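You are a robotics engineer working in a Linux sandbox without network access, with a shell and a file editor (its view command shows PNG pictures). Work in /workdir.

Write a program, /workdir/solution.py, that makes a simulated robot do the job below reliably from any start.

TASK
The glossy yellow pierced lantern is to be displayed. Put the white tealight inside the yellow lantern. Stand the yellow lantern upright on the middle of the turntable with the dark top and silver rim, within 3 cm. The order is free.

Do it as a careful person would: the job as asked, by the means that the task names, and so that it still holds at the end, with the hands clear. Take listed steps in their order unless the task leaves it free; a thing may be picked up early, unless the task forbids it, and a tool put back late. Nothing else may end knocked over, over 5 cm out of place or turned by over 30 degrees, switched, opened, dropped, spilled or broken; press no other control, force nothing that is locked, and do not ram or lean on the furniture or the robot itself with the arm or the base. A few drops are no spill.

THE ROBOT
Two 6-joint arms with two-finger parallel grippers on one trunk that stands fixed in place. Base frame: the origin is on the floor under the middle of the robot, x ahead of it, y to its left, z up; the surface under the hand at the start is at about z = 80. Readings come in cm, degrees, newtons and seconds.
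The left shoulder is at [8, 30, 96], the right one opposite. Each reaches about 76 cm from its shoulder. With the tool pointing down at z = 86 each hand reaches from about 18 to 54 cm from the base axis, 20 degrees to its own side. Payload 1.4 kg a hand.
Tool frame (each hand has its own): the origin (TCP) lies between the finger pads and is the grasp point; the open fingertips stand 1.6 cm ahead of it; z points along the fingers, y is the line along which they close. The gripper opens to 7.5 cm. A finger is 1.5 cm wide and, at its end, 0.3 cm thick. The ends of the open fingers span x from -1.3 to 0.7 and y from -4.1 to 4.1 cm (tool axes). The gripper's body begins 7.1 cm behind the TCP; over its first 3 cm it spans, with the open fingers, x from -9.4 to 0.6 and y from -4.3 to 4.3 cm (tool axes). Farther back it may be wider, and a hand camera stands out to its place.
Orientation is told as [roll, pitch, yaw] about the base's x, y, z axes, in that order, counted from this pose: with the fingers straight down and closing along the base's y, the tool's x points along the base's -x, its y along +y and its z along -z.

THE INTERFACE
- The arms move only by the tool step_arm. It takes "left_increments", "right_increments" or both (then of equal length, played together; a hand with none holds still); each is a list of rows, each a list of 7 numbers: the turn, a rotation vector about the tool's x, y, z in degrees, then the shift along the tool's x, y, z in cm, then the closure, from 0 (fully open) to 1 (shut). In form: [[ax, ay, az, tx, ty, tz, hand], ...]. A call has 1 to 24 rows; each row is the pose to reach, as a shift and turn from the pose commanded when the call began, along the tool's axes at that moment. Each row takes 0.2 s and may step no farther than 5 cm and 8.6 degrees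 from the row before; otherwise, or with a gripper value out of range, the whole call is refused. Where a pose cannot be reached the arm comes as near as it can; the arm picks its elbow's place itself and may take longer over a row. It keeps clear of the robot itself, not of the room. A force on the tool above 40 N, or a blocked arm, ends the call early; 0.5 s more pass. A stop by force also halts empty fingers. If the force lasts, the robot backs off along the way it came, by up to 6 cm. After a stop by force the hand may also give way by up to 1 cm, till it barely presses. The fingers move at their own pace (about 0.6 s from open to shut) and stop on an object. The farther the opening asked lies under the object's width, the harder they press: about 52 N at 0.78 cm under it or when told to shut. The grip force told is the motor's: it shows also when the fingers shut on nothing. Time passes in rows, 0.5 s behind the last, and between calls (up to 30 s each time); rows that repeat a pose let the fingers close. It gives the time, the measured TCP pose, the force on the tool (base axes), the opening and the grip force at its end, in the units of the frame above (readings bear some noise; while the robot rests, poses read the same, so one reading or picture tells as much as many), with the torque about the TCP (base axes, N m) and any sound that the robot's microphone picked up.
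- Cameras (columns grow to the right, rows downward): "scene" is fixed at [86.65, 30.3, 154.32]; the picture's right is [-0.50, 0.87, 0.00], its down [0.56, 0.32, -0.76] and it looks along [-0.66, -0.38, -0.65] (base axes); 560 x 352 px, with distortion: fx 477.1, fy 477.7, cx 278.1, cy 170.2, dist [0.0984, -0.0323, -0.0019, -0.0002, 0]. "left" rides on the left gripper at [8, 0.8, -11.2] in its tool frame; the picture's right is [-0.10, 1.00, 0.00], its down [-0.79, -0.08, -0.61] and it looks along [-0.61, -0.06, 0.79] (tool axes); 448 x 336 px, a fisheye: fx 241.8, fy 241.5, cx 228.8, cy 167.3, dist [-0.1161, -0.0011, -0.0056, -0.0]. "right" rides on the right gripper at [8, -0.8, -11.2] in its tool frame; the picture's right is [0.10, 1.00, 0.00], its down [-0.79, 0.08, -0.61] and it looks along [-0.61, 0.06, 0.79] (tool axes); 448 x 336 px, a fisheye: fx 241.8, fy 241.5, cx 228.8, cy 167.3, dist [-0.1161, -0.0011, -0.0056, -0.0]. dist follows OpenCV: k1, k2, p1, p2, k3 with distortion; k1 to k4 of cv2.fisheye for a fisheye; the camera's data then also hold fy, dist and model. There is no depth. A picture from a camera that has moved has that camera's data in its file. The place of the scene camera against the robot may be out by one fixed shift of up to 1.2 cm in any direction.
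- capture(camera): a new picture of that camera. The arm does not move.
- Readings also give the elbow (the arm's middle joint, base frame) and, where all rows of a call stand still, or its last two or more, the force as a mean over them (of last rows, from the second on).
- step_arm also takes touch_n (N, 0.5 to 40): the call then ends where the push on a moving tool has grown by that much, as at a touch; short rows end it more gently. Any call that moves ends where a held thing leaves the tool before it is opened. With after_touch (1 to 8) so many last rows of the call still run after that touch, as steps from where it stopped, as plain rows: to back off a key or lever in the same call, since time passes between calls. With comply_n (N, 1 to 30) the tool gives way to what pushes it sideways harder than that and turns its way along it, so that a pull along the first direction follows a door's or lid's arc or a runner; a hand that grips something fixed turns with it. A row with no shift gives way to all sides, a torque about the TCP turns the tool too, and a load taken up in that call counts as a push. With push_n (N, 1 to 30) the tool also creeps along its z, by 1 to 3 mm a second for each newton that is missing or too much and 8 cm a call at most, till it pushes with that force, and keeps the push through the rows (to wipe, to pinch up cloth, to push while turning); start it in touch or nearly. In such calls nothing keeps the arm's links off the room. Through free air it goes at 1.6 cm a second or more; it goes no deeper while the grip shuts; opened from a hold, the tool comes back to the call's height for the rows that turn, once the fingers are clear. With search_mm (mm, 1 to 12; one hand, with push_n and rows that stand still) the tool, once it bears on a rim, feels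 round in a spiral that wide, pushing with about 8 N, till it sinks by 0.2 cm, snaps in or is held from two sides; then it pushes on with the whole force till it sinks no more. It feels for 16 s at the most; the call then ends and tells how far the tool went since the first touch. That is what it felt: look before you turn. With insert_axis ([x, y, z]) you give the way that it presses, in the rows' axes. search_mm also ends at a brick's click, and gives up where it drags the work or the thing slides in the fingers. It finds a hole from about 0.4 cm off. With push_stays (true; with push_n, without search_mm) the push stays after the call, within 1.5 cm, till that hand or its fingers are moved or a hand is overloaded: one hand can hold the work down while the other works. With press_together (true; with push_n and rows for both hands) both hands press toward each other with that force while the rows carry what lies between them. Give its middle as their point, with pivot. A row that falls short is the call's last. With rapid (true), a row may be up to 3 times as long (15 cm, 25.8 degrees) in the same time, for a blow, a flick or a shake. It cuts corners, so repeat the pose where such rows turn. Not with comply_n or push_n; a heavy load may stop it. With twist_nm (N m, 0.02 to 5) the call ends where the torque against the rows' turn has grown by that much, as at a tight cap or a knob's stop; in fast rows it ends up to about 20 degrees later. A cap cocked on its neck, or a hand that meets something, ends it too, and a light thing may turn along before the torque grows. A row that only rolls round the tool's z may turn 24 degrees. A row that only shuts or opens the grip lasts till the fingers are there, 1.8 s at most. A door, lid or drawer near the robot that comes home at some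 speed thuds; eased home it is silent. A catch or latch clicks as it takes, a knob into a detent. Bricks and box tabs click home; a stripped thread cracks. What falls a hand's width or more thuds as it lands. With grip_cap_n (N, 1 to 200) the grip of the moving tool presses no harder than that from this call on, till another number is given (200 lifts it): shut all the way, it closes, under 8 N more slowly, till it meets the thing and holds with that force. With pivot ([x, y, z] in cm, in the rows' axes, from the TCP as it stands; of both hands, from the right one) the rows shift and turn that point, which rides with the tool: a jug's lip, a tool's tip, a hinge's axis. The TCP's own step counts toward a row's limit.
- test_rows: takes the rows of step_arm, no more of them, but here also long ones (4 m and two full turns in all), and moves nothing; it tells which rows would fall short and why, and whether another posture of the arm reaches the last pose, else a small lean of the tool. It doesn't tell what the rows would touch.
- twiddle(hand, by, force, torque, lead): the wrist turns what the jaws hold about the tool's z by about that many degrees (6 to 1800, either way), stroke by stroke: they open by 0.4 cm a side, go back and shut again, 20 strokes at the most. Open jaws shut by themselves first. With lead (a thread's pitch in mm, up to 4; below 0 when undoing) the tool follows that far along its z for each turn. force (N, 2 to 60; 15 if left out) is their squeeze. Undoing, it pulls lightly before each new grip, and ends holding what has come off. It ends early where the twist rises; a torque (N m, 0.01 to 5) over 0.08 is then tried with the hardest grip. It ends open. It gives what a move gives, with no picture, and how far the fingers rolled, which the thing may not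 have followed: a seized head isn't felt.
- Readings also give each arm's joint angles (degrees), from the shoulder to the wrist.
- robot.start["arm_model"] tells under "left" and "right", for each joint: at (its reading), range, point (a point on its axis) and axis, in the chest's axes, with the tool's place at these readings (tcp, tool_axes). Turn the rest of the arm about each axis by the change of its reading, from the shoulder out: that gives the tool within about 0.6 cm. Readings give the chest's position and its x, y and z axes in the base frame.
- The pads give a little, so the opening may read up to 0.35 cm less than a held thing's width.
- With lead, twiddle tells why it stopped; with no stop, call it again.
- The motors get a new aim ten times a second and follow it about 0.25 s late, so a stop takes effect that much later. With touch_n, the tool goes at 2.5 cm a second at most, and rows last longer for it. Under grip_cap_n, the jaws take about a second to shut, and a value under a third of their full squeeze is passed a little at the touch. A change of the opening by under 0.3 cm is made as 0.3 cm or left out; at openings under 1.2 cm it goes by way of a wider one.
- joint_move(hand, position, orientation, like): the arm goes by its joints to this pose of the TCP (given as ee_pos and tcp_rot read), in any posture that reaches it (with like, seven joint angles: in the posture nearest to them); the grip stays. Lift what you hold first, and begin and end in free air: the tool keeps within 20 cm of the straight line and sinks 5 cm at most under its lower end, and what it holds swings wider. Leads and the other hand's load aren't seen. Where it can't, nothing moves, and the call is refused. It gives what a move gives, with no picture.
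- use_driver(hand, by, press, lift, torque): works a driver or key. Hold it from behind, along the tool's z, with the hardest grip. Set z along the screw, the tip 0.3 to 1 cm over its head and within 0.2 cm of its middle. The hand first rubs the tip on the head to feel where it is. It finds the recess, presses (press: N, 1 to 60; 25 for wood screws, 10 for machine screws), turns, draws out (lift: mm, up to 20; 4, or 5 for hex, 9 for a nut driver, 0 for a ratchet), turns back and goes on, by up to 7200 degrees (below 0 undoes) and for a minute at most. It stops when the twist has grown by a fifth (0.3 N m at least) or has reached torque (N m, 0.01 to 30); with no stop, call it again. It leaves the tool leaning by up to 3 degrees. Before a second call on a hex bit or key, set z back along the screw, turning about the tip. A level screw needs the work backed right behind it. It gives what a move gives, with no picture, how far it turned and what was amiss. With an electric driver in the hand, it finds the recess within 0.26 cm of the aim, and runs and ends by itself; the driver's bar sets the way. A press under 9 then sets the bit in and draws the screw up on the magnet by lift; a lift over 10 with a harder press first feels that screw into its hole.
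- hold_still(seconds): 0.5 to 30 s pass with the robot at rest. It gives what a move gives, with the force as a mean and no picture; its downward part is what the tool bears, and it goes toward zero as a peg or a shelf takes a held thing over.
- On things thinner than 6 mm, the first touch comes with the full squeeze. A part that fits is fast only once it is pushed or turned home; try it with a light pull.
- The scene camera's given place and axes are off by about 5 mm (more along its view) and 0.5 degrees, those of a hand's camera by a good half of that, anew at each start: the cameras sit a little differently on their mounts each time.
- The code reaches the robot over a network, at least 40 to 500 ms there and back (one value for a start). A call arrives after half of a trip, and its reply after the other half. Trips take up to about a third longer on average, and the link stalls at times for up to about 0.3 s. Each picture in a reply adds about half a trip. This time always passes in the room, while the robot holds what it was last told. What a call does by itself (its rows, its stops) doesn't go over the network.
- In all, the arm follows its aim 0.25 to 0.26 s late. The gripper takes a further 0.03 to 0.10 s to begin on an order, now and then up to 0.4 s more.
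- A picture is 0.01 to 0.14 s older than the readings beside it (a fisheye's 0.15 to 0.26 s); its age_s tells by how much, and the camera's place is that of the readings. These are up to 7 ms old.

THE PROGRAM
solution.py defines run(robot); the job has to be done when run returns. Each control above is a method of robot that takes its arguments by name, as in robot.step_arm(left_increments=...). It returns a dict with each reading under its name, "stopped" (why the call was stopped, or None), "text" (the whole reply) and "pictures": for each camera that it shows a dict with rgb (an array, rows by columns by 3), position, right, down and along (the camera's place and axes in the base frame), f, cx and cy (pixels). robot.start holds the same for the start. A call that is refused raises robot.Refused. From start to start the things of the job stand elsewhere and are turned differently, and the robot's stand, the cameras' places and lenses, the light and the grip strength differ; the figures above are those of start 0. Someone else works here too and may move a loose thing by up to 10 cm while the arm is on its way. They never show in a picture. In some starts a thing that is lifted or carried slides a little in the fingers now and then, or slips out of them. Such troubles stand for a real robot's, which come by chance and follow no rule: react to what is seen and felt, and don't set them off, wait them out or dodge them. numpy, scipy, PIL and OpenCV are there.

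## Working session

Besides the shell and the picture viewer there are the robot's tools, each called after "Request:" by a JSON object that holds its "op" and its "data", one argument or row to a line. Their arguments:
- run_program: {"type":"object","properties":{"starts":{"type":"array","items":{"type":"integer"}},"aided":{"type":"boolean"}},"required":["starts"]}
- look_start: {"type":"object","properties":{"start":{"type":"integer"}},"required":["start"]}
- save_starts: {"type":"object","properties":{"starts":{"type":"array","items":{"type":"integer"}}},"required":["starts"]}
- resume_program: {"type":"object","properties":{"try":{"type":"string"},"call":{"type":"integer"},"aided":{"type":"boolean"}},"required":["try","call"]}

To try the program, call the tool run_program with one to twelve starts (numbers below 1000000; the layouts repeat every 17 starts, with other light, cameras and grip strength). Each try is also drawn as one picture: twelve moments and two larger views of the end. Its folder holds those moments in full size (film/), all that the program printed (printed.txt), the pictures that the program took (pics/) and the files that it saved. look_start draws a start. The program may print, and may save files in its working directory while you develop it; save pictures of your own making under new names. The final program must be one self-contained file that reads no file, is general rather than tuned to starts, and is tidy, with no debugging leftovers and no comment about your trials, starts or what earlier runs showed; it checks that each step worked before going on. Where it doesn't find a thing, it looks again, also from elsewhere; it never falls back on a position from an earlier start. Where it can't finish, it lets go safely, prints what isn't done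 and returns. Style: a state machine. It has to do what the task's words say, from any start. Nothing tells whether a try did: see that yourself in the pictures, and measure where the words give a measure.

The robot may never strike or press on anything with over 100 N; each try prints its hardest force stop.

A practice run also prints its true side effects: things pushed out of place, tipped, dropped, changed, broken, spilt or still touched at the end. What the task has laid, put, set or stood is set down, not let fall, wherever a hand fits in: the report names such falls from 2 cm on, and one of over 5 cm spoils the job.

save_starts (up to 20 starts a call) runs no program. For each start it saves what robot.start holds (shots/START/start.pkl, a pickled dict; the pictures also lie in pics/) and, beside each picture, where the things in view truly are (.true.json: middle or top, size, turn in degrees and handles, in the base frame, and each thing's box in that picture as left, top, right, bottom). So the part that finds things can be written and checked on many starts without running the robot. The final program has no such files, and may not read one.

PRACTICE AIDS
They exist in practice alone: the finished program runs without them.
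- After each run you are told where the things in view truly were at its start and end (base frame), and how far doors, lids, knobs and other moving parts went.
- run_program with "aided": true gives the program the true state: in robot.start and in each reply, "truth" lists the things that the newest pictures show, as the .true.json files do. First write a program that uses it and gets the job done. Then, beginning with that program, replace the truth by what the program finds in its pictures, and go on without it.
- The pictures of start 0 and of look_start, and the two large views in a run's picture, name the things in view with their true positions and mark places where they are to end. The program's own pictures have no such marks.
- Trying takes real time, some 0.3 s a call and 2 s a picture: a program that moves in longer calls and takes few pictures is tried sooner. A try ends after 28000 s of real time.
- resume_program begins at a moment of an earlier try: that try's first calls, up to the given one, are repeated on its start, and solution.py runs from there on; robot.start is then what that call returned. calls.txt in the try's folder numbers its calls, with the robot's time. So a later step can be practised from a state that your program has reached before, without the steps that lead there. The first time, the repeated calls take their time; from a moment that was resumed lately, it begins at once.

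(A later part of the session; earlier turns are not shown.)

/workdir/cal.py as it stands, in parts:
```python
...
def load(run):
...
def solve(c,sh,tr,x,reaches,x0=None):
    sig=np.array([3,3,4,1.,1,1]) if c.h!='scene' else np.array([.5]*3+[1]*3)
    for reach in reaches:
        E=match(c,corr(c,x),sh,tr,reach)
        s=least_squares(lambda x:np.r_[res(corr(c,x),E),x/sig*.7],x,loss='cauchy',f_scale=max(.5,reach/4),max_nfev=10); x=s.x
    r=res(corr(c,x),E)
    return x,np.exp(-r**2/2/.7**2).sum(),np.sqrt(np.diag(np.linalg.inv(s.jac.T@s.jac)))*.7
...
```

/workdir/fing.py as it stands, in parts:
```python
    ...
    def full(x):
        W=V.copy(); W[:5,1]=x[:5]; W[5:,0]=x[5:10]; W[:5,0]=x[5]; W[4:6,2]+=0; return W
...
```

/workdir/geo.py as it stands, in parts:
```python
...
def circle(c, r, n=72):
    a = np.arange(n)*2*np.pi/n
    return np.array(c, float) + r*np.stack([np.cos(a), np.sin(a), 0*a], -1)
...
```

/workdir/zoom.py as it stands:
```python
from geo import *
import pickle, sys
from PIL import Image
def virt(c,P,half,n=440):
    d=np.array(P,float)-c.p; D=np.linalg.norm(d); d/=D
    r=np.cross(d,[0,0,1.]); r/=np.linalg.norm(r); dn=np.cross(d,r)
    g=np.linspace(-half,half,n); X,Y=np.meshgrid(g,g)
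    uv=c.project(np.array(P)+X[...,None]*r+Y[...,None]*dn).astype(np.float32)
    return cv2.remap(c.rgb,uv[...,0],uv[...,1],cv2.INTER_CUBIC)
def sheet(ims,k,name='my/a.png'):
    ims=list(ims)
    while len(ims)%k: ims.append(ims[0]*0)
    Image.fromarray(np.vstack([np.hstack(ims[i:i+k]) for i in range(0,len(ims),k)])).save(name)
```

View /workdir/my/a.png

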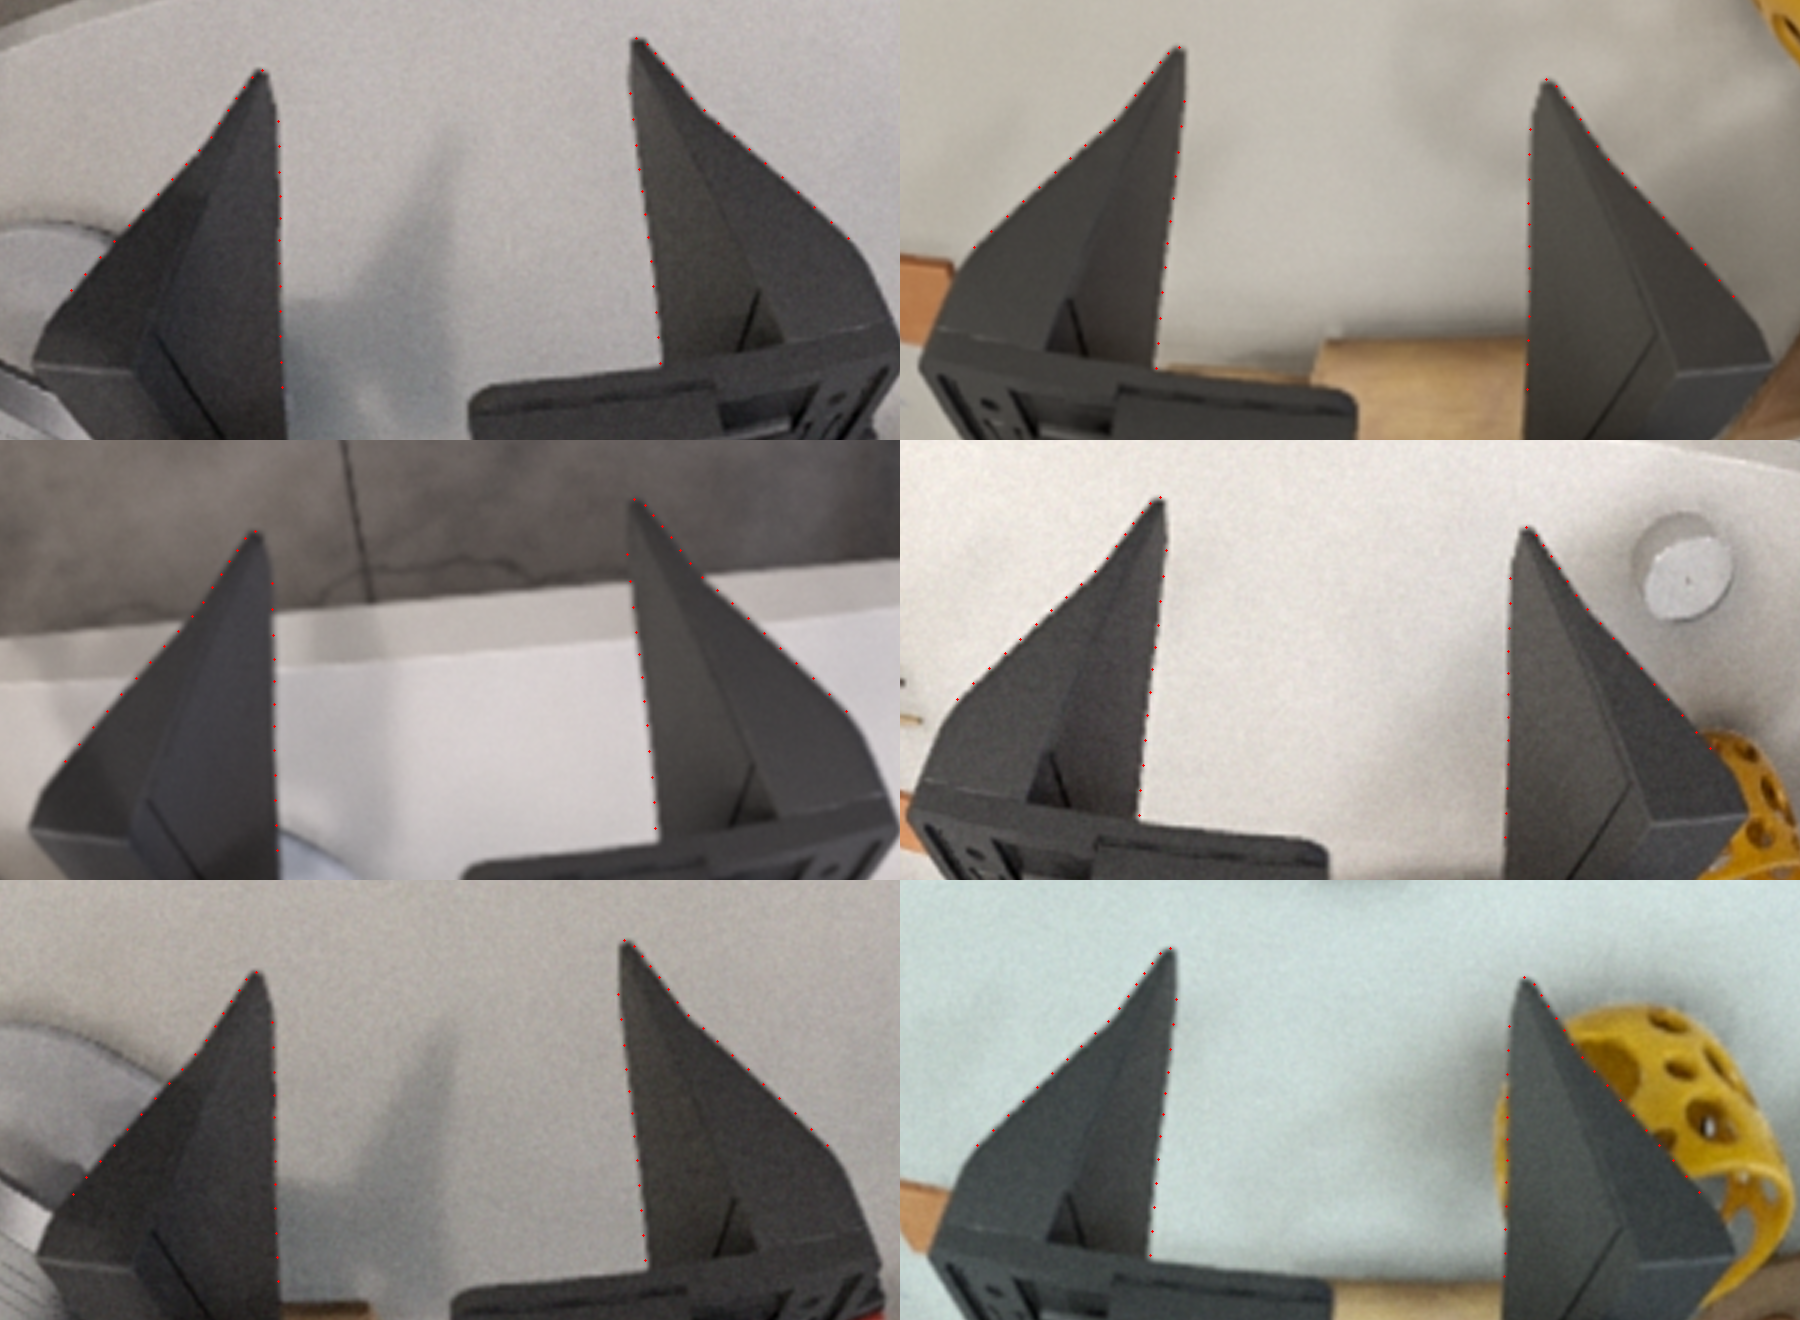

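```bash
cd /workdir; mkdir -p src; cat > src/a_geometry.py <<'EOF'
"""Put the white tealight into the yellow lantern and stand the lantern on the turntable.

Lengths are in cm, angles in degrees, places in the robot's base frame.
"""
import copy
from dataclasses import dataclass

import cv2
import numpy as np
from scipy.spatial import ConvexHull
from scipy.spatial.transform import Rotation

HANDS = ("right", "left")
UP = np.array([0.0, 0.0, 1.0])
TABLE_Z = 80.0

# The things, as (radius, height above the foot) profiles.
LANTERN_PROFILE = [(3.2, 0.0), (3.9, 0.5), (4.4, 1.2), (4.8, 2.0), (4.95, 3.0), (5.03, 4.5),
                   (5.0, 6.0), (4.98, 7.5), (4.95, 8.7), (4.83, 8.93)]
LANTERN_R, LANTERN_H, LANTERN_WALL_R, LANTERN_FLOOR = 5.1, 8.9, 4.72, 0.8
TEALIGHT_R, TEALIGHT_H, WAX_R, WAX_H = 1.9, 1.6, 1.76, 1.5
PLATTER_PROFILE = [(14.4, 12.5), (15.0, 11.3)]
PLATTER_R, PLATTER_H, PEDESTAL_R = 15.0, 12.5, 9.4

# One finger in tool axes, y counted from its pad: outer edge, tip, far edge of the pad.
FINGER_OUTLINE = np.array([[0.65, 2.31, -4.9], [0.65, 1.51, -3.0], [0.65, 0.7, -1.0], [0.65, 0.5, 0.3],
                           [0.65, 0.28, 1.5], [0.65, 0.0, 1.6], [-0.32, 0.0, 1.5], [-1.47, 0.0, 0.3],
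                           [-2.53, 0.0, -1.3], [-3.94, 0.0, -3.5]])
FINGER_ROOT = np.array([[0.7, 2.4, -5.0], [0.7, 2.4, -7.0], [0.7, 0.0, -7.0], [-6.5, 0.0, -6.0],
                        [-6.5, 2.4, -7.0], [0.65, 0.7, -1.0], [-2.53, 0.0, -1.3]])
FULL_OPENING = 7.5


# ---------------------------------------------------------------- geometry

def turn(rotvec):
    return Rotation.from_rotvec(rotvec, degrees=True).as_matrix()


def turn_between(a, b):
    """The rotation vector that takes the axes a to the axes b, along the axes a."""
    return Rotation.from_matrix(a.T @ b).as_rotvec(degrees=True)


def unit(v):
    return v / (np.linalg.norm(v, axis=-1, keepdims=True) + 1e-12)


def level(azimuth):
    return np.array([np.cos(np.radians(azimuth)), np.sin(np.radians(azimuth)), 0.0])


def gap(a, b):
    """The distance between two places, seen from above."""
    return np.linalg.norm((np.asarray(a) - b)[..., :2], axis=-1)


def ring(radius, height, count=90):
    angle = np.arange(count) * 2 * np.pi / count
    return np.stack([radius * np.cos(angle), radius * np.sin(angle), np.full(count, float(height))], -1)


def solid(profile):
    return np.concatenate([ring(r, h) for r, h in profile])


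def tool_axes(roll, pitch, yaw):
    return Rotation.from_euler("xyz", [roll, pitch, yaw], degrees=True).as_matrix() @ np.diag([-1.0, 1.0, -1.0])


@dataclass
class Pose:
    p: np.ndarray
    R: np.ndarray

    def __matmul__(self, other):
        return Pose(self.p + self.R @ other.p, self.R @ other.R)

    def inverse(self):
        return Pose(-self.R.T @ self.p, self.R.T)

    def carry(self, points):
        return self.p + np.asarray(points) @ self.R.T

    def shifted(self, shift):
        return Pose(self.p + shift, self.R)

    def toward(self, other, part):
        return Pose(self.p + part * (other.p - self.p), self.R @ turn(part * turn_between(self.R, other.R)))


def read_pose(reply, hand):
    return Pose(np.array(reply[hand + "_ee_pos"], float), tool_axes(*reply[hand + "_tcp_rot"]))


def both_fingers(points, opening):
    """The points of one finger, mirrored to the two fingers at this opening."""
    return [(points + [0, opening / 2, 0]) * [1, side, 1] for side in (1, -1)]


EOF
cat > src/b_vision.py <<'EOF'
# ---------------------------------------------------------------- pictures

class View:
    """A picture with its camera model and the mask of the pixels that show the room."""

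    def __init__(self, picture):
        self.rgb = cv2.GaussianBlur(picture["rgb"].astype(np.float32), (0, 0), 0.6)
        red, green, blue = np.moveaxis(self.rgb, -1, 0)
        self.grey = self.rgb.mean(-1)
        self.log_grey = np.log(self.grey + 8)
        self.yellowness = (red + green) / 2 - blue
        self.yellow = ((green - blue > 0.5 * green + 4) & (red > 1.08 * green)).astype(np.uint8)
        self.tint = (self.rgb.max(-1) - self.rgb.min(-1)) / (self.rgb.max(-1) + 15)
        axes = np.array([picture["right"], picture["down"], picture["along"]], float).T
        self.pose = Pose(np.array(picture["position"], float), Rotation.from_matrix(axes).as_matrix())
        self.focal = np.array([picture["f"], picture.get("fy", picture["f"])], float)
        self.centre = np.array([picture["cx"], picture["cy"]], float)
        self.dist = np.array(picture.get("dist", np.zeros(5)), float)
        self.fisheye = picture.get("model") == "fisheye"
        self.usable = np.zeros(self.grey.shape, np.uint8)
        self.usable[2:-2, 2:-2] = 1
        if self.fisheye:
            rows, cols = np.indices(self.grey.shape)
            self.usable[np.hypot(cols - self.centre[0], rows - self.centre[1]) > 0.49 * cols.shape[1]] = 0

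    def at(self, pose):
        view = copy.copy(self)
        view.pose = pose
        return view

    def _pixels(self, q):
        k = self.dist
        if self.fisheye:
            radius = np.hypot(q[..., 0], q[..., 1]) + 1e-12
            angle = np.minimum(np.arctan2(radius, q[..., 2]), 1.35)
            a2 = angle ** 2
            xy = q[..., :2] * (angle * (1 + a2 * (k[0] + a2 * (k[1] + a2 * (k[2] + a2 * k[3])))) / radius)[..., None]
        else:
            x, y = np.moveaxis(q[..., :2] / np.maximum(q[..., 2:], 1e-3), -1, 0)
            r2 = np.minimum(x * x + y * y, 1.5)
            gain = 1 + r2 * (k[0] + r2 * (k[1] + r2 * k[4]))
            xy = np.stack([x * gain + 2 * k[2] * x * y + k[3] * (r2 + 2 * x * x),
                           y * gain + 2 * k[3] * x * y + k[2] * (r2 + 2 * y * y)], -1)
        return xy * self.focal + self.centre

    def project(self, points):
        return self._pixels((np.asarray(points, float) - self.pose.p) @ self.pose.R)

    def rays(self, pixels):
        wanted = (np.asarray(pixels, float) - self.centre) / self.focal
        xy = wanted.copy()
        for _ in range(20):
            radius = np.linalg.norm(xy, axis=-1, keepdims=True) + 1e-12
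            q = np.concatenate([xy * np.sin(radius) / radius, np.cos(radius)] if self.fisheye
                               else [xy, np.ones_like(radius)], -1)
            xy = xy + wanted - (self._pixels(q) - self.centre) / self.focal
        return unit(q) @ self.pose.R.T

    def on_plane(self, pixels, z):
        ray = self.rays(pixels)
        return self.pose.p + ray * ((z - self.pose.p[2]) / np.minimum(ray[..., 2:], -1e-3))

    def shows(self, pixels):
        return sample(self.usable, pixels, cv2.INTER_NEAREST, cv2.BORDER_CONSTANT) > 0

    def hide(self, points, margin=3):
        """Masks out what the convex body with these corners covers."""
        cover = np.zeros_like(self.usable)
        cv2.fillConvexPoly(cover, cv2.convexHull(self.project(points).round().astype(np.int32)), 1)
        self.usable[cv2.dilate(cover, np.ones((2 * margin + 1,) * 2, np.uint8)) > 0] = 0

    def from_above(self, low, high, z, cell):
        """A grid on a level plane and the pixels that show it."""
        x, y = np.meshgrid(np.arange(low[0], high[0], cell), np.arange(low[1], high[1], cell), indexing="ij")
        grid = np.stack([x, y, np.full_like(x, z)], -1)
        return grid, self.project(grid)


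def sample(image, pixels, method=cv2.INTER_CUBIC, border=cv2.BORDER_REPLICATE):
    table = np.clip(pixels, -1e4, 1e4).astype(np.float32).reshape(-1, pixels.shape[-2], 2)
    values = cv2.remap(image, table, None, method, borderMode=border)
    return values.reshape(pixels.shape[:-1] + image.shape[2:])


def find_edges(view, image, pixels, normals, reach):
    """Searches along the normals for a fall of the image's value (any change, if it has colours).

    Gives the edges' pixels and their strengths.
    """
    offsets = np.arange(-reach - 1, reach + 1.01, 0.5)
    lines = pixels[:, None] + offsets[:, None] * normals[:, None]
    along = (normals[:, ::-1] * [1, -1])[:, None]
    values = sum(sample(image, lines + k * along) for k in (-1, 0, 1)) / 3
    fall = values[:, :-2] - values[:, 2:]
    if fall.ndim == 3:
        fall = np.linalg.norm(fall, axis=-1)
    before, here, after = fall[:, :-2], fall[:, 1:-1], fall[:, 2:]
    offsets = offsets[2:-2]
    peak = (here > before) & (here >= after) & (here > 0) & view.shows(lines)[:, 2:-2]
    merit = np.where(peak, np.sqrt(np.abs(here)) * np.exp(-(offsets / reach) ** 2), 0)
    best = np.arange(len(pixels)), merit.argmax(1)
    a, b, c = before[best], here[best], after[best]
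    offset = offsets[best[1]] + np.clip(0.25 * (a - c) / np.minimum(a - 2 * b + c, -1e-6), -0.5, 0.5)
    return pixels + offset[:, None] * normals, np.where(peak[best], b, 0)


def robust_fit(misfit, start, mean, information, softness, rounds=4):
    """Gauss-Newton with a Cauchy loss and a Gaussian prior; gives the estimate and its information."""
    x = np.array(start, float)
    for _ in range(rounds):
        r = misfit(x)
        jacobian = np.stack([(misfit(x + 1e-3 * e) - r) / 1e-3 for e in np.eye(len(x))], 1)
        weighted = jacobian.T / (1 + (r / softness) ** 2)
        total = information + weighted @ jacobian
        x -= np.linalg.solve(total, weighted @ r + information @ (x - mean))
    return x, total


def camera_mount(view, opening):
    """The shift of a hand camera on its mount, told by the fingers' outline; the view is in tool axes."""
    pieces = [(0, 5), (1, 5), (2, 3), (3, 3), (4, 1), (6, 3), (7, 4), (8, 5)]
    points, ways = [], []
    for side, outline in zip((1, -1), both_fingers(FINGER_OUTLINE, opening)):
        for i, count in pieces:
            for part in (np.arange(count) + 0.5) / count:
                points.append(outline[i] + part * (outline[i + 1] - outline[i]))
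                ways.append(side * (outline[i + 1] - outline[i]))
    points, ways, shift = np.array(points), np.array(ways), np.zeros(3)
    for reach in (12, 8, 5, 3, 2):
        pixels = view.project(points - shift)
        normals = unit(view.project(points - shift + 0.01 * ways) - pixels)[:, ::-1] * [-1, 1]
        edges, strength = find_edges(view, -view.log_grey, pixels, normals, reach)
        found = strength > 0.05
        shift, _ = robust_fit(lambda s: ((view.project(points - s) - edges) * normals).sum(1)[found],
                              shift, np.zeros(3), np.eye(3) / 0.3 ** 2, max(0.4, reach / 4))
    return shift


@dataclass
class Shape:
    """A convex thing, as its outline is found in a picture."""
    points: np.ndarray
    samples: int
    image: str
    contrast: float

    def outline(self, eye):
        """Evenly spaced points of the silhouette; the eye is given in the thing's own frame."""
        ahead = unit(self.points.mean(0) - eye)
        across = unit(np.cross(ahead, [0.3, 0.5, 0.81]))
        q = self.points - eye
        flat = np.stack([q @ across, q @ np.cross(ahead, across)], -1) / np.maximum(q @ ahead, 0.3)[:, None]
        corners = ConvexHull(flat, qhull_options="QJ").vertices
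        corners = np.r_[corners, corners[0]]
        length = np.r_[0, np.cumsum(np.linalg.norm(np.diff(np.arctan(flat[corners]), axis=0), axis=1))]
        marks = (np.arange(self.samples) + 0.5) * length[-1] / self.samples
        return np.stack([np.interp(marks, length, self.points[corners, i]) for i in range(3)], -1)


SHAPES = {"lantern": Shape(solid(LANTERN_PROFILE), 90, "yellowness", 5.0),
          "tealight": Shape(ring(WAX_R, WAX_H), 36, "log_grey", 0.012),
          "turntable": Shape(solid(PLATTER_PROFILE), 120, "rgb", 7.0)}


@dataclass
class Sighting:
    """A shape fitted to a picture, with the edges that bear it out."""
    pose: Pose
    points: np.ndarray
    edges: np.ndarray
    normals: np.ndarray
    in_view: float
    matched: float

    def misfit(self, view, pose):
        return ((view.project(pose.carry(self.points)) - self.edges) * self.normals).sum(1)


def fit_shape(view, shape, guess, reaches, height_sd=1.5, tilt_sd=3.0):
    """Fits a thing's place and tilt to the edges near its expected outline."""
    def placed(x):
        return Pose(guess.p + x[:3], guess.R @ turn([x[3], x[4], 0]))

    information = np.diag(np.array([10.0, 10.0, height_sd, tilt_sd, tilt_sd]) ** -2)
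    x = np.zeros(5)
    for reach in reaches:
        pose = placed(x)
        points = shape.outline(pose.inverse().carry(view.pose.p))
        pixels = view.project(pose.carry(points))
        normals = unit(np.roll(pixels, -1, 0) - np.roll(pixels, 1, 0))[:, ::-1] * [1, -1]
        normals *= np.sign(((pixels - pixels.mean(0)) * normals).sum())
        edges, strength = find_edges(view, getattr(view, shape.image), pixels, normals, reach)
        shown = view.shows(pixels)
        found = shown & (strength > shape.contrast)
        seen = Sighting(pose, points[found], edges[found], normals[found], shown.mean(), 0.0)
        if found.sum() < 6:
            return seen
        x, _ = robust_fit(lambda v: seen.misfit(view, placed(v)), x, np.zeros(5), information,
                          max(0.5, reach / 4), rounds=3)
    seen.pose = placed(x)
    seen.matched = (np.abs(seen.misfit(view, seen.pose)) < 1.0).sum() / shape.samples
    return seen


def pixels_per_cm(view, place):
    return view.focal[0] / np.linalg.norm(place - view.pose.p)


def narrowing(reach):
    """Search widths in pixels, from this one down."""
    return [r for r in (20, 13, 9, 6, 4) if r <= reach] + [3, 2, 2]


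def upright(place):
    return Pose(np.array(place, float), np.eye(3))


def peaks(score, count, apart):
    """The cells of the highest local maxima."""
    local = (score == cv2.dilate(score, np.ones((apart, apart), np.uint8))) & (score > 0)
    cells = np.argwhere(local)
    return [tuple(c) for c in cells[np.argsort(-score[local])[:count]]]


def shifted(image, offset):
    """The image's values at this offset from each cell."""
    matrix = np.array([[1, 0, offset[1]], [0, 1, offset[0]]], np.float32)
    return cv2.warpAffine(image, matrix, image.shape[::-1], flags=cv2.INTER_LINEAR | cv2.WARP_INVERSE_MAP)


def find_lantern(view, low, high, z):
    """The lantern standing at this height: the yellow patch that has its outline and size."""
    mask = cv2.morphologyEx(view.yellow * view.usable, cv2.MORPH_CLOSE, np.ones((5, 5), np.uint8))
    best = None
    for contour in cv2.findContours(mask, cv2.RETR_EXTERNAL, cv2.CHAIN_APPROX_SIMPLE)[0]:
        hull = cv2.moments(cv2.convexHull(contour))
        if hull["m00"] < 120:
            continue
        middle = view.on_plane(np.array([hull["m10"], hull["m01"]]) / hull["m00"], z + LANTERN_H / 2)
        scale = pixels_per_cm(view, middle)
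        if (middle[:2] < low).any() or (middle[:2] > high).any() or hull["m00"] < 15 * scale ** 2:
            continue
        for offset in [np.zeros(3)] + [3 * level(a) for a in range(0, 360, 60)]:
            guess = upright([*(middle + offset)[:2], z])
            seen = fit_shape(view, SHAPES["lantern"], guess, narrowing(2.5 * scale))
            if best is None or seen.matched > best.matched:
                best = seen
            if best.matched > 0.7:
                break
    return best if best and best.matched > max(0.3, 0.45 * best.in_view) else None


def find_turntable(view, low, high, z):
    """The turntable: the one large circle at the platter's height."""
    cell, radius = 0.5, PLATTER_PROFILE[0][0] + 0.2
    grid, pixels = view.from_above(low - radius - 2, high + radius + 2, z + PLATTER_H, cell)
    shown = cv2.erode(view.shows(pixels).astype(np.uint8), np.ones((5, 5), np.uint8))
    top = cv2.GaussianBlur(sample(view.log_grey, pixels), (0, 0), 0.8)
    gx, gy = np.gradient(top)
    size = np.hypot(gx, gy) + 1e-6
    weight = shown * np.minimum(size / 0.05, 1) / size ** 2
    n = int(radius / cell) + 4
    x, y = np.mgrid[-n:n + 1, -n:n + 1] * cell
    band = np.exp(-((np.hypot(x, y) - radius) / 0.7) ** 2)
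    band /= band.sum() * (x * x + y * y + 1e-6)
    score = sum(cv2.filter2D((weight * field).astype(np.float32), -1, band * kernel, borderType=cv2.BORDER_CONSTANT)
                for field, kernel in ((gx * gx - gy * gy, x * x - y * y), (2 * gx * gy, 2 * x * y)))
    score[((grid[..., :2] < low) | (grid[..., :2] > high)).any(-1)] = 0
    fits = [fit_shape(view, SHAPES["turntable"], upright([*grid[c][:2], z]),
                      narrowing(pixels_per_cm(view, grid[c]))) for c in peaks(score, 4, 3)]
    best = max(fits, key=lambda seen: seen.matched, default=None)
    return best if best and best.matched > max(0.35, 0.55 * best.in_view) else None


def find_tealight(view, low, high, z):
    """The tealight: a small, plain, pale disc that is brighter than its edge all round."""
    cell = 0.2
    grid, pixels = view.from_above(low - 3, high + 3, z + WAX_H, cell)
    shown = view.shows(pixels).astype(np.float32)
    top = cv2.GaussianBlur(sample(view.log_grey, pixels), (0, 0), 0.7)
    tinted = (sample(view.tint, pixels) > 0.25).astype(np.float32)
    middle = cv2.GaussianBlur(top, (0, 0), 0.6 / cell)
    score, count = np.zeros_like(top), np.zeros_like(top)
    for way in ring(1 / cell, 0, 24):
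        inner, outer = shifted(top, 1.35 * way), shifted(top, 2.05 * way)
        usable = shifted(shown, 1.35 * way) * shifted(shown, 2.05 * way)
        merit = np.clip((inner - outer) / 0.05, -1, 1) - np.clip(np.abs(inner - middle) / 0.1 - 0.5, 0, 1)
        score += usable * (merit - shifted(tinted, 1.0 * way) - shifted(tinted, 2.3 * way))
        count += usable
    score = score / np.maximum(count, 20)
    score[middle < np.percentile(view.log_grey[view.usable > 0], 90) - 0.7] = 0
    score[((grid[..., :2] < low) | (grid[..., :2] > high)).any(-1)] = 0
    best, best_merit = None, 0.0
    for c in peaks(score, 4, 9):
        seen = fit_shape(view, SHAPES["tealight"], upright([*grid[c][:2], z]),
                         narrowing(0.3 * pixels_per_cm(view, grid[c])), height_sd=1.0, tilt_sd=1.0)
        seen.score = score[c]
        if score[c] > 0.4 and seen.matched > 0.5 and score[c] + seen.matched > best_merit:
            best, best_merit = seen, score[c] + seen.matched
    return best


FINDERS = {"turntable": find_turntable, "lantern": find_lantern, "tealight": find_tealight}


EOF
cat > src/c_world.py <<'EOF'
# ---------------------------------------------------------------- what is known of the room

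class World:
    """A Kalman filter over the things' places and the errors of the scene camera and of both hands.

    A camera's or hand's error is a turn and a shift along its own axes. A thing's place is its foot's middle.
    """
    WORKSPACE = np.array([20.0, -60.0]), np.array([75.0, 45.0])

    def __init__(self, start):
        names = [("scene", 6), ("right", 6), ("left", 6), ("turntable", 3), ("lantern", 3), ("tealight", 3)]
        ends = np.cumsum([size for _, size in names])
        self.slot = {name: np.arange(end - size, end) for (name, size), end in zip(names, ends)}
        self.x = np.zeros(ends[-1])
        self.cov = np.diag(np.array([0.5] * 3 + [0.8] * 3 + [1.5, 2.5, 3.5, 0.6, 0.5, 0.6] * 2 + [20, 20, 0.15] * 3) ** 2)
        self.known = set()
        self.posture = {hand: read_pose(start, hand) for hand in HANDS}
        self.mount = {}
        for name in FINDERS:
            self.x[self.slot[name][2]] = TABLE_Z
        for hand in HANDS:
            view = View(start["pictures"][hand])
            in_tool = self.posture[hand].inverse() @ view.pose
            self.mount[hand] = in_tool.shifted(camera_mount(view.at(in_tool), start[hand + "_gripper_width"]))

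    def __getitem__(self, name):
        return self.x[self.slot[name]].copy()

    def error(self, name, values=None):
        values = self[name] if values is None else values
        return Pose(values[3:], turn(values[:3]))

    def assume(self, name, place, sd=5.0, height_sd=0.15):
        """Drops what was known of a thing's place in favour of this rough one."""
        slot = self.slot[name]
        self.x[slot] = place
        self.cov[slot, :] = self.cov[:, slot] = 0
        self.cov[slot, slot] = np.array([sd, sd, height_sd]) ** 2
        self.known.add(name)

    def forget(self, name):
        self.assume(name, [*self[name][:2], TABLE_Z], sd=20.0)
        self.known.discard(name)

    def view(self, picture, camera, reply):
        """The picture with its camera where it is believed to be, and the hand's own parts masked out."""
        view = View(picture)
        view.camera, view.read, view.mount = camera, view.pose, upright(np.zeros(3))
        if camera in HANDS:
            view.read, view.mount = read_pose(reply, camera), self.mount[camera]
            self._drift(camera, view.read)
            own = view.at(view.mount)
            for part in (FINGER_OUTLINE[2:9], FINGER_ROOT):
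                for corners in both_fingers(part, reply[camera + "_gripper_width"]):
                    own.hide(corners)
            own.hide([[x, y, z] for x in (0.9, -9) for y in (-5, 5) for z in (-6.1, -12)])
        view.pose = view.read @ self.error(camera) @ view.mount
        return view

    def _drift(self, hand, pose):
        """A hand's error changes a little with its posture."""
        last, self.posture[hand] = self.posture[hand], pose
        way = np.linalg.norm(pose.p - last.p) + 0.3 * np.linalg.norm(turn_between(last.R, pose.R))
        slot = self.slot[hand]
        self.cov[slot, slot] += np.array([0.5, 0.5, 0.4, 0.2, 0.2, 0.2]) ** 2 * min(0.1 + way / 20, 1.5)

    def observe(self, view, names, within=14.0):
        """Looks for these things, learns from those it finds and gives their sightings."""
        found = {}
        for name in names:
            place = self[name]
            low, high = (place[:2] - within, place[:2] + within) if name in self.known else self.WORKSPACE
            seen = FINDERS[name](view, low, high, place[2])
            if seen:
                if name not in self.known or self._surprise(view, name, seen) > 4.0:
                    self.assume(name, [*seen.pose.p[:2], place[2]])
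                found[name] = seen
                self.learn(view, {name: seen}, trial=True)
        if found:
            self.learn(view, found)
        return found

    def _surprise(self, view, name, seen):
        """By how many standard deviations the bearing of a sighting differs from the expected one."""
        middle = SHAPES[name].points.mean(0)
        slots = np.r_[self.slot[view.camera], self.slot[name]]

        def pixel(x):
            return view.at(view.read @ self.error(view.camera, x[:6]) @ view.mount).project(x[6:] + middle)

        x = self.x[slots]
        jacobian = np.stack([(pixel(x + 1e-3 * e) - pixel(x)) / 1e-3 for e in np.eye(len(x))], 1)
        floor = 0.15 * pixels_per_cm(view, seen.pose.p) + 1
        spread = jacobian @ self.cov[np.ix_(slots, slots)] @ jacobian.T + floor ** 2 * np.eye(2)
        miss = view.project(seen.pose.carry(middle)) - pixel(x)
        return np.sqrt(miss @ np.linalg.solve(spread, miss))

    def learn(self, view, found, trial=False):
        if trial:
            return
        slots = np.concatenate([self.slot[name] for name in (view.camera, *found)])
        pixel_sd = 2.0

        def misfit(x):
            moved = view.at(view.read @ self.error(view.camera, x[:6]) @ view.mount)
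            return np.concatenate([seen.misfit(moved, upright(place)) for seen, place
                                   in zip(found.values(), x[6:].reshape(-1, 3))]) / pixel_sd

        mean, information = self.x[slots], np.linalg.inv(self.cov[np.ix_(slots, slots)])
        x, _ = robust_fit(misfit, mean, mean, information, 5.0, rounds=3)
        x, total = robust_fit(misfit, x, mean, information, 0.8 / pixel_sd)
        gain = self.cov[:, slots] @ information
        self.x += gain @ (x - mean)
        self.cov += gain @ (np.linalg.inv(total) - self.cov[np.ix_(slots, slots)]) @ gain.T
        view.pose = view.read @ self.error(view.camera) @ view.mount


EOF
cat > t_scene.py <<'EOF'
import pickle, json, time, sys
exec(''.join(open('src/'+f).read() for f in ['a_geometry.py','b_vision.py','c_world.py']))
np.set_printoptions(precision=1, suppress=True, linewidth=200)
NM={'lantern':'pierced lantern','tealight':'tealight','turntable':'turntable base'}
for s in range(37):
    st=pickle.load(open(f'shots/{s}/start.pkl','rb')); T={}
    for c in ['scene','left','right']:
        for t in json.load(open(f'shots/{s}/pics/000_{c}.true.json'))['things']: T.setdefault(t['name'],t)
    t0=time.time(); w=World(st); v=w.view(st['pictures']['scene'],'scene',st); f=w.observe(v,FINDERS)
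    print(s,*[f"{n[:3]} {w[n][:2]-T[NM[n]]['centre'][:2]} {f[n].matched:.2f}/{f[n].in_view:.2f} {getattr(f[n],'score',0):.2f} |" if n in f else n+' MISSING |' for n in FINDERS],round(time.time()-t0,1))
EOF
python3 t_scene.py
```

```text
0 tur [0.8 0.8] 0.56/0.64 0.00 | lan [0.8 0.8] 0.92/1.00 0.00 | tea [0.8 0.9] 0.94/1.00 1.00 | 0.2
1 tur [-0.9 -0.7] 0.90/1.00 0.00 | lan [-0.7 -0.7] 0.98/1.00 0.00 | tea [-0.8 -0.6] 1.00/1.00 0.75 | 0.2
2 turntable MISSING | lan [-1.  -0.6] 1.00/1.00 0.00 | tea [-1.1 -0.6] 1.00/1.00 0.89 | 0.2
3 tur [ 0.5 -0.5] 0.47/0.62 0.00 | lan [ 0.4 -0.4] 0.91/1.00 0.00 | tea [ 0.5 -0.3] 1.00/1.00 0.86 | 0.2
4 tur [-2.4  1. ] 0.71/1.00 0.00 | lan [-2.1  1. ] 0.93/1.00 0.00 | tea [-1.9  1.1] 1.00/1.00 0.99 | 0.2
5 tur [-1.9  1.3] 0.70/0.81 0.00 | lan [-1.8  0.7] 0.70/1.00 0.00 | tea [-1.4  0.9] 1.00/1.00 0.85 | 0.3
6 tur [-2.2 -0. ] 0.69/0.78 0.00 | lan [-2.  -0.2] 0.58/1.00 0.00 | tea [17.6  9.3] 0.53/1.00 0.70 | 0.3
7 tur [-0.8 -0.7] 0.60/1.00 0.00 | lan [-0.8 -0.6] 0.89/1.00 0.00 | tea [-0.8 -0.4] 1.00/1.00 0.92 | 0.2
8 tur [-0.1  0.5] 0.62/0.65 0.00 | lan [-0.1  1. ] 0.59/1.00 0.00 | tea [0.2 1.2] 1.00/1.00 0.91 | 0.3
9 tur [-0.4  0.7] 0.95/1.00 0.00 | lan [-0.4  0.7] 0.97/1.00 0.00 | tea [-0.5  0.9] 1.00/1.00 1.00 | 0.2
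10 tur [-1.  -0.4] 0.83/1.00 0.00 | lan [-1.  -0.3] 0.99/1.00 0.00 | tea [-0.7 -0.3] 0.94/1.00 0.92 | 0.2
11 tur [-2.3  0.3] 0.82/1.00 0.00 | lan [-1.2 -0.2] 0.97/1.00 0.00 | tea [-1.4 -0.4] 1.00/1.00 0.97 | 0.2
12 tur [0.8 0. ] 0.85/1.00 0.00 | lan [ 0.8 -0.2] 1.00/1.00 0.00 | tea [ 0.8 -0.1] 1.00/1.00 0.98 | 0.2
13 tur [-1.5 -0.1] 0.81/1.00 0.00 | lan [-1.2 -0.1] 0.99/1.00 0.00 | tea [-0.9 -0.1] 0.94/1.00 0.90 | 0.2
14 tur [-0.1 -0.5] 0.62/0.72 0.00 | lan [-0.2 -0.5] 0.52/1.00 0.00 | tea [-0.2 -0.4] 1.00/1.00 0.94 | 0.3
15 tur [-0.3  0.2] 0.93/1.00 0.00 | lan [-0.   0.3] 0.58/1.00 0.00 | tea [0.2 0.3] 1.00/1.00 1.00 | 0.3
16 tur [-0.7 -0.3] 0.55/0.74 0.00 | lan [-0.1 -0.7] 0.69/1.00 0.00 | tea [ 0.1 -0.9] 1.00/1.00 0.97 | 0.3
17 tur [-0.1  0.7] 0.62/0.68 0.00 | lan [0.1 0.6] 0.73/1.00 0.00 | tea [0.1 0.6] 1.00/1.00 1.00 | 0.3
18 tur [ 0.2 -0. ] 0.62/0.69 0.00 | lan [0.2 0.3] 0.86/1.00 0.00 | tea [0.3 0.2] 0.97/1.00 0.76 | 0.2
19 tur [ 0.4 -0.5] 0.66/1.00 0.00 | lan [ 0.1 -0.5] 0.97/1.00 0.00 | tea [ 0.1 -0.4] 1.00/1.00 0.88 | 0.2
20 tur [-0.3  0.3] 0.97/1.00 0.00 | lan [0.1 0.3] 0.98/1.00 0.00 | tea [0.2 0.1] 1.00/1.00 0.95 | 0.2
21 tur [0.5 0.3] 0.87/1.00 0.00 | lan [0.2 0.5] 1.00/1.00 0.00 | tea [0.3 0.4] 1.00/1.00 0.88 | 0.2
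22 tur [ 0.5 -1.5] 0.68/0.81 0.00 | lan [ 1.  -1.6] 0.70/1.00 0.00 | tea [-34.2  52.4] 0.58/1.00 0.81 | 0.3
23 tur [0.9 0. ] 0.89/1.00 0.00 | lan [0.7 0. ] 0.99/1.00 0.00 | tea [0.8 0.1] 0.92/1.00 0.85 | 0.2
24 tur [0.2 0.2] 0.82/1.00 0.00 | lan [0.1 0.3] 0.56/1.00 0.00 | tea [29.   9.4] 0.75/1.00 0.74 | 0.3
25 tur [-0.7  2.1] 0.77/1.00 0.00 | lan [-0.7  2.1] 0.57/1.00 0.00 | tea [-0.7  2.4] 0.94/1.00 0.83 | 0.3
26 tur [ 0.3 -0.1] 0.82/1.00 0.00 | lan [ 0.2 -0.1] 0.68/1.00 0.00 | tea [0.3 0.1] 1.00/1.00 0.98 | 0.3
27 tur [-0.7  1. ] 0.67/0.74 0.00 | lan [-0.2  0.7] 0.59/1.00 0.00 | tea [0.2 1. ] 1.00/1.00 0.75 | 0.3
28 tur [-0.9  1.1] 0.96/1.00 0.00 | lan [-0.7 -0. ] 0.91/1.00 0.00 | tea [-0.5 -0.1] 1.00/1.00 1.00 | 0.2
29 tur [0.2 0.1] 0.82/1.00 0.00 | lan [0.2 0. ] 0.98/1.00 0.00 | tea [0.3 0. ] 0.94/1.00 0.99 | 0.2
30 tur [-0.5 -0.3] 0.50/0.68 0.00 | lan [-0.5 -0.4] 0.99/1.00 0.00 | tea [-0.3 -0.2] 1.00/1.00 1.00 | 0.2
31 tur [-1.7  0.2] 0.60/0.71 0.00 | lan [-1.3 -0.2] 0.58/1.00 0.00 | tea [-1.  -0.1] 1.00/1.00 0.87 | 0.3
32 tur [-0.5 -0.3] 0.87/1.00 0.00 | lan [-0.6 -0.3] 1.00/1.00 0.00 | tea [-0.3 -0.4] 1.00/1.00 0.97 | 0.2
33 tur [-3.1  0.8] 0.82/1.00 0.00 | lan [-2.3  0.3] 0.90/1.00 0.00 | tea [-2.  -0.1] 1.00/1.00 0.97 | 0.2
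34 tur [ 1.2 -0.7] 0.86/1.00 0.00 | lan [ 1.4 -0.8] 1.00/1.00 0.00 | tea [ 1.7 -0.5] 0.92/1.00 0.87 | 0.2
35 tur [-1.3 -1.6] 0.65/0.77 0.00 | lan [-1.4 -1.6] 0.82/1.00 0.00 | tea [-1.5 -1.5] 1.00/1.00 0.85 | 0.2
36 tur [ 0.2 -0.2] 0.59/1.00 0.00 | lan [-0.4 -0.3] 0.99/1.00 0.00 | tea [-0.3 -0. ] 1.00/1.00 0.79 | 0.2
```

```bash
cd /workdir; cat > t2.py <<'EOF'
import pickle, json, time, sys
from zoom import sheet
exec(''.join(open('src/'+f).read() for f in ['a_geometry.py','b_vision.py','c_world.py']))
NM={'lantern':'pierced lantern','tealight':'tealight','turntable':'turntable base'}
ims=[]
for s in [6,22,24,2]:
    st=pickle.load(open(f'shots/{s}/start.pkl','rb')); T={}
    for c in ['scene','left','right']:
        for t in json.load(open(f'shots/{s}/pics/000_{c}.true.json'))['things']: T.setdefault(t['name'],t)
    w=World(st); v=w.view(st['pictures']['scene'],'scene',st); f=w.observe(v,FINDERS)
    im=cv2.resize(st['pictures']['scene']['rgb'],None,fx=1.5,fy=1.5,interpolation=cv2.INTER_CUBIC)
    for n,seen in f.items():
        for u in seen.edges: cv2.circle(im,(int(u[0]*1.5+.5),int(u[1]*1.5+.5)),1,(255,0,0),-1)
    u=v.project(T['tealight']['centre']); cv2.circle(im,(int(u[0]*1.5),int(u[1]*1.5)),25,(0,255,0),1)
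    ims.append(im)
sheet(ims,2)
for s in range(17,37):
    a=[[ (t['centre'],t['yaw']) for c in ['scene','right'] for t in json.load(open(f'shots/{k}/pics/000_{c}.true.json'))['things'] if t['name']==n][:1] for k in (s%17,s) for n in ('tealight','pierced lantern','turntable base')]
    print(s,a[:3]==a[3:],end='; ')
EOF
python3 t2.py
```

```text
17 True; 18 True; 19 True; 20 True; 21 True; 22 True; 23 True; 24 True; 25 True; 26 True; 27 True; 28 True; 29 True; 30 True; 31 True; 32 True; 33 True; 34 True; 35 True; 36 True; 
```

View /workdir/my/a.png

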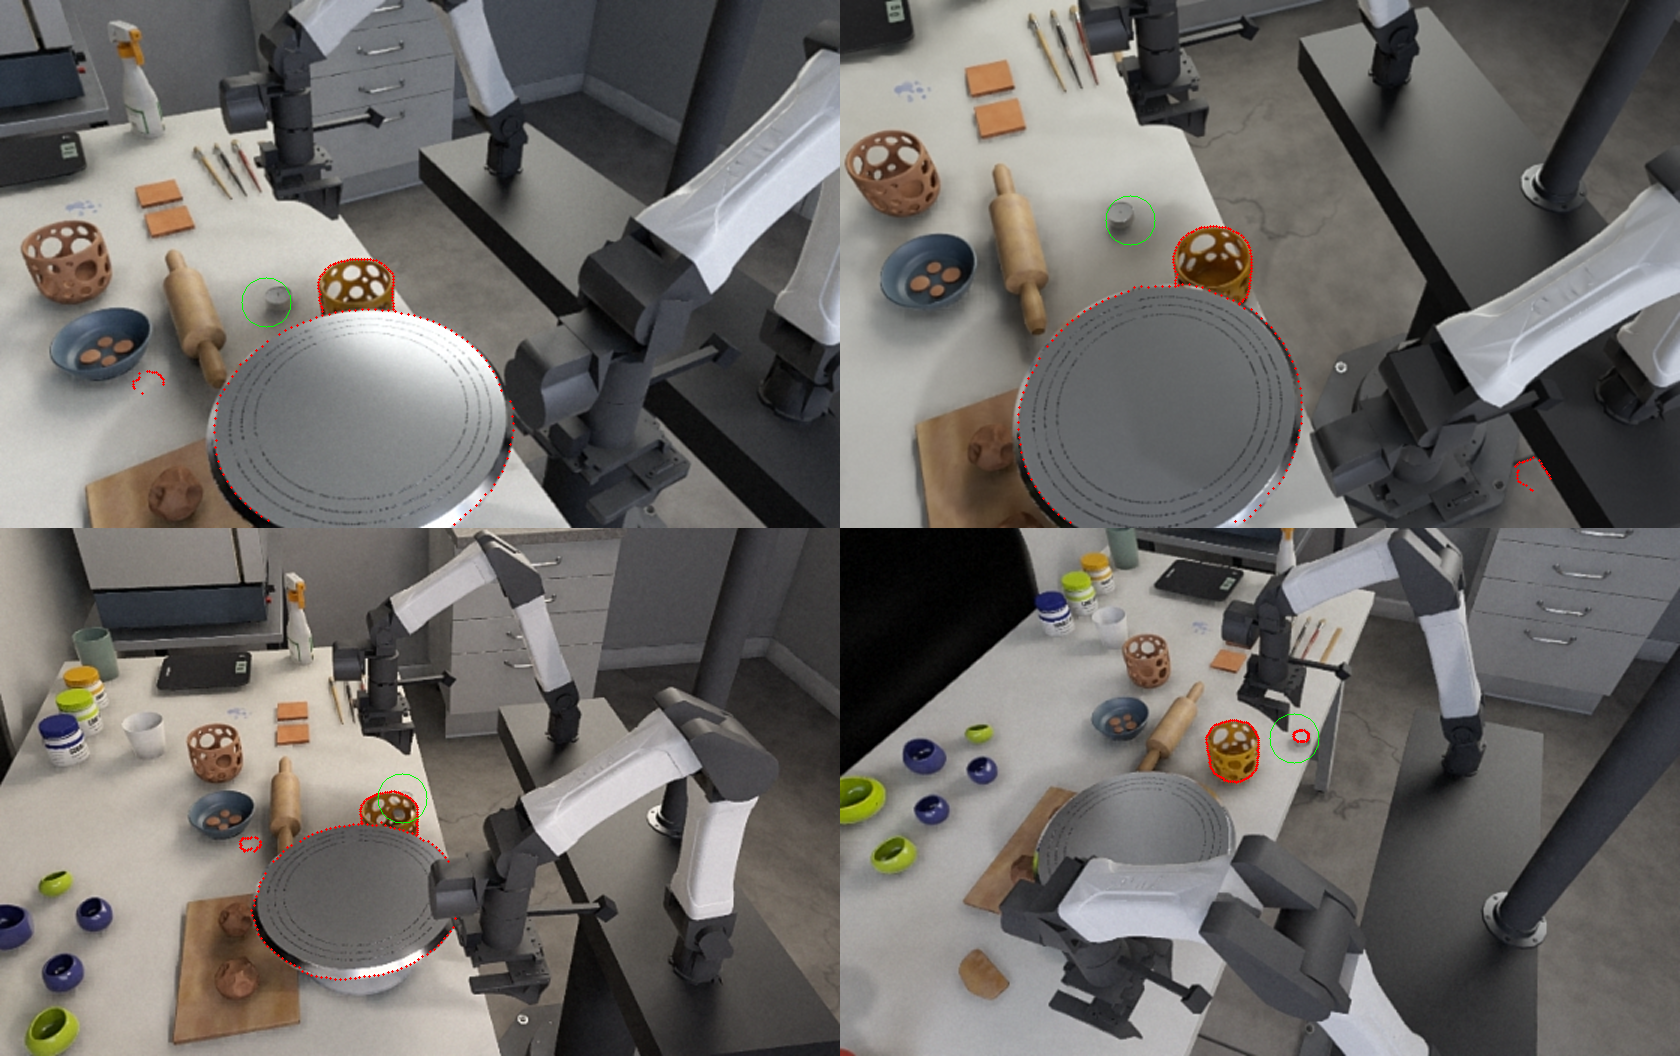

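```bash
cd /workdir; cat > data.py <<'EOF'
import pickle, json, time, sys, glob
from zoom import sheet
import os
exec(''.join(open('src/'+f).read() for f in ['a_geometry.py','b_vision.py','c_world.py']))
np.set_printoptions(precision=2, suppress=True, linewidth=200)
NM={'lantern':'pierced lantern','tealight':'tealight','turntable':'turntable base'}
def truth(s):
    T={}
    for c in ['scene','left','right']:
        for t in json.load(open(f'shots/{s}/pics/000_{c}.true.json'))['things']: T.setdefault(t['name'],t)
    return {n:np.array(T[NM[n]]['centre'][:2]+[80.]) for n in NM}
def calibrated(st,T,seq):
    """views with camera errors learnt from the true lantern and turntable"""
    w=World(st); out=[]
    for n in NM: w.assume(n,T[n],sd=.05,height_sd=.05)
    for rnd in range(2):
        for cam,pic,rep in seq:
            v=w.view(pic,cam,rep); w.observe(v,['turntable','lantern'])
            for n in NM: w.assume(n,T[n],sd=.05,height_sd=.05)
            if rnd: out.append(v)
    return out
def dataset():
    if os.path.exists('my/ds.pkl'): return pickle.load(open('my/ds.pkl','rb'))
    D=[]
    def pack(tag,T,seq,st):
        for (cam,pic,rep),v in zip(seq,calibrated(st,T,seq)): D.append((tag,cam,pic,v.pose.p,v.pose.R,v.usable,T))
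    for s in range(37):
        st=pickle.load(open(f'shots/{s}/start.pkl','rb'))
        pack(f's{s}',truth(s),[(c,st['pictures'][c],st) for c in ('scene','right')],st)
    for run in sorted(glob.glob('runs/003_*')):
        L=pickle.load(open(run+'/log.pkl','rb')); s=int(run.split('start')[1])
        pack(f'r{s}',truth(s),[(t.split()[1],r['pictures'][t.split()[1]],rep) for t,r,rep in L if t.startswith('cap')],L[0][1])
    pickle.dump(D,open('my/ds.pkl','wb')); return D
def mkview(d):
    v=View(d[2]); v.pose=Pose(d[3],d[4]); v.usable=d[5]; return v
EOF
python3 -c "
from data import *
ims=[]
for d in dataset():
    v=mkview(d); c=d[6]['tealight']
    if not v.shows(v.project((c+[0,0,1.5])[None]))[0]: continue
    e=unit(c-v.pose.p); az=np.degrees(np.arctan2(e[1],e[0]))
    g=np.linspace(-4,4,140); X,Y=np.meshgrid(g,g)
    P=c+[0,0,1.5]-Y[...,None]*level(az)+X[...,None]*level(az-90)
    im=sample(d[2]['rgb'],v.project(P)); cv2.putText(im,d[0]+d[1][0],(2,12),0,.4,(255,0,0)); ims.append(im)
print(len(ims)); sheet(ims,13)
"
```

```text
113
```

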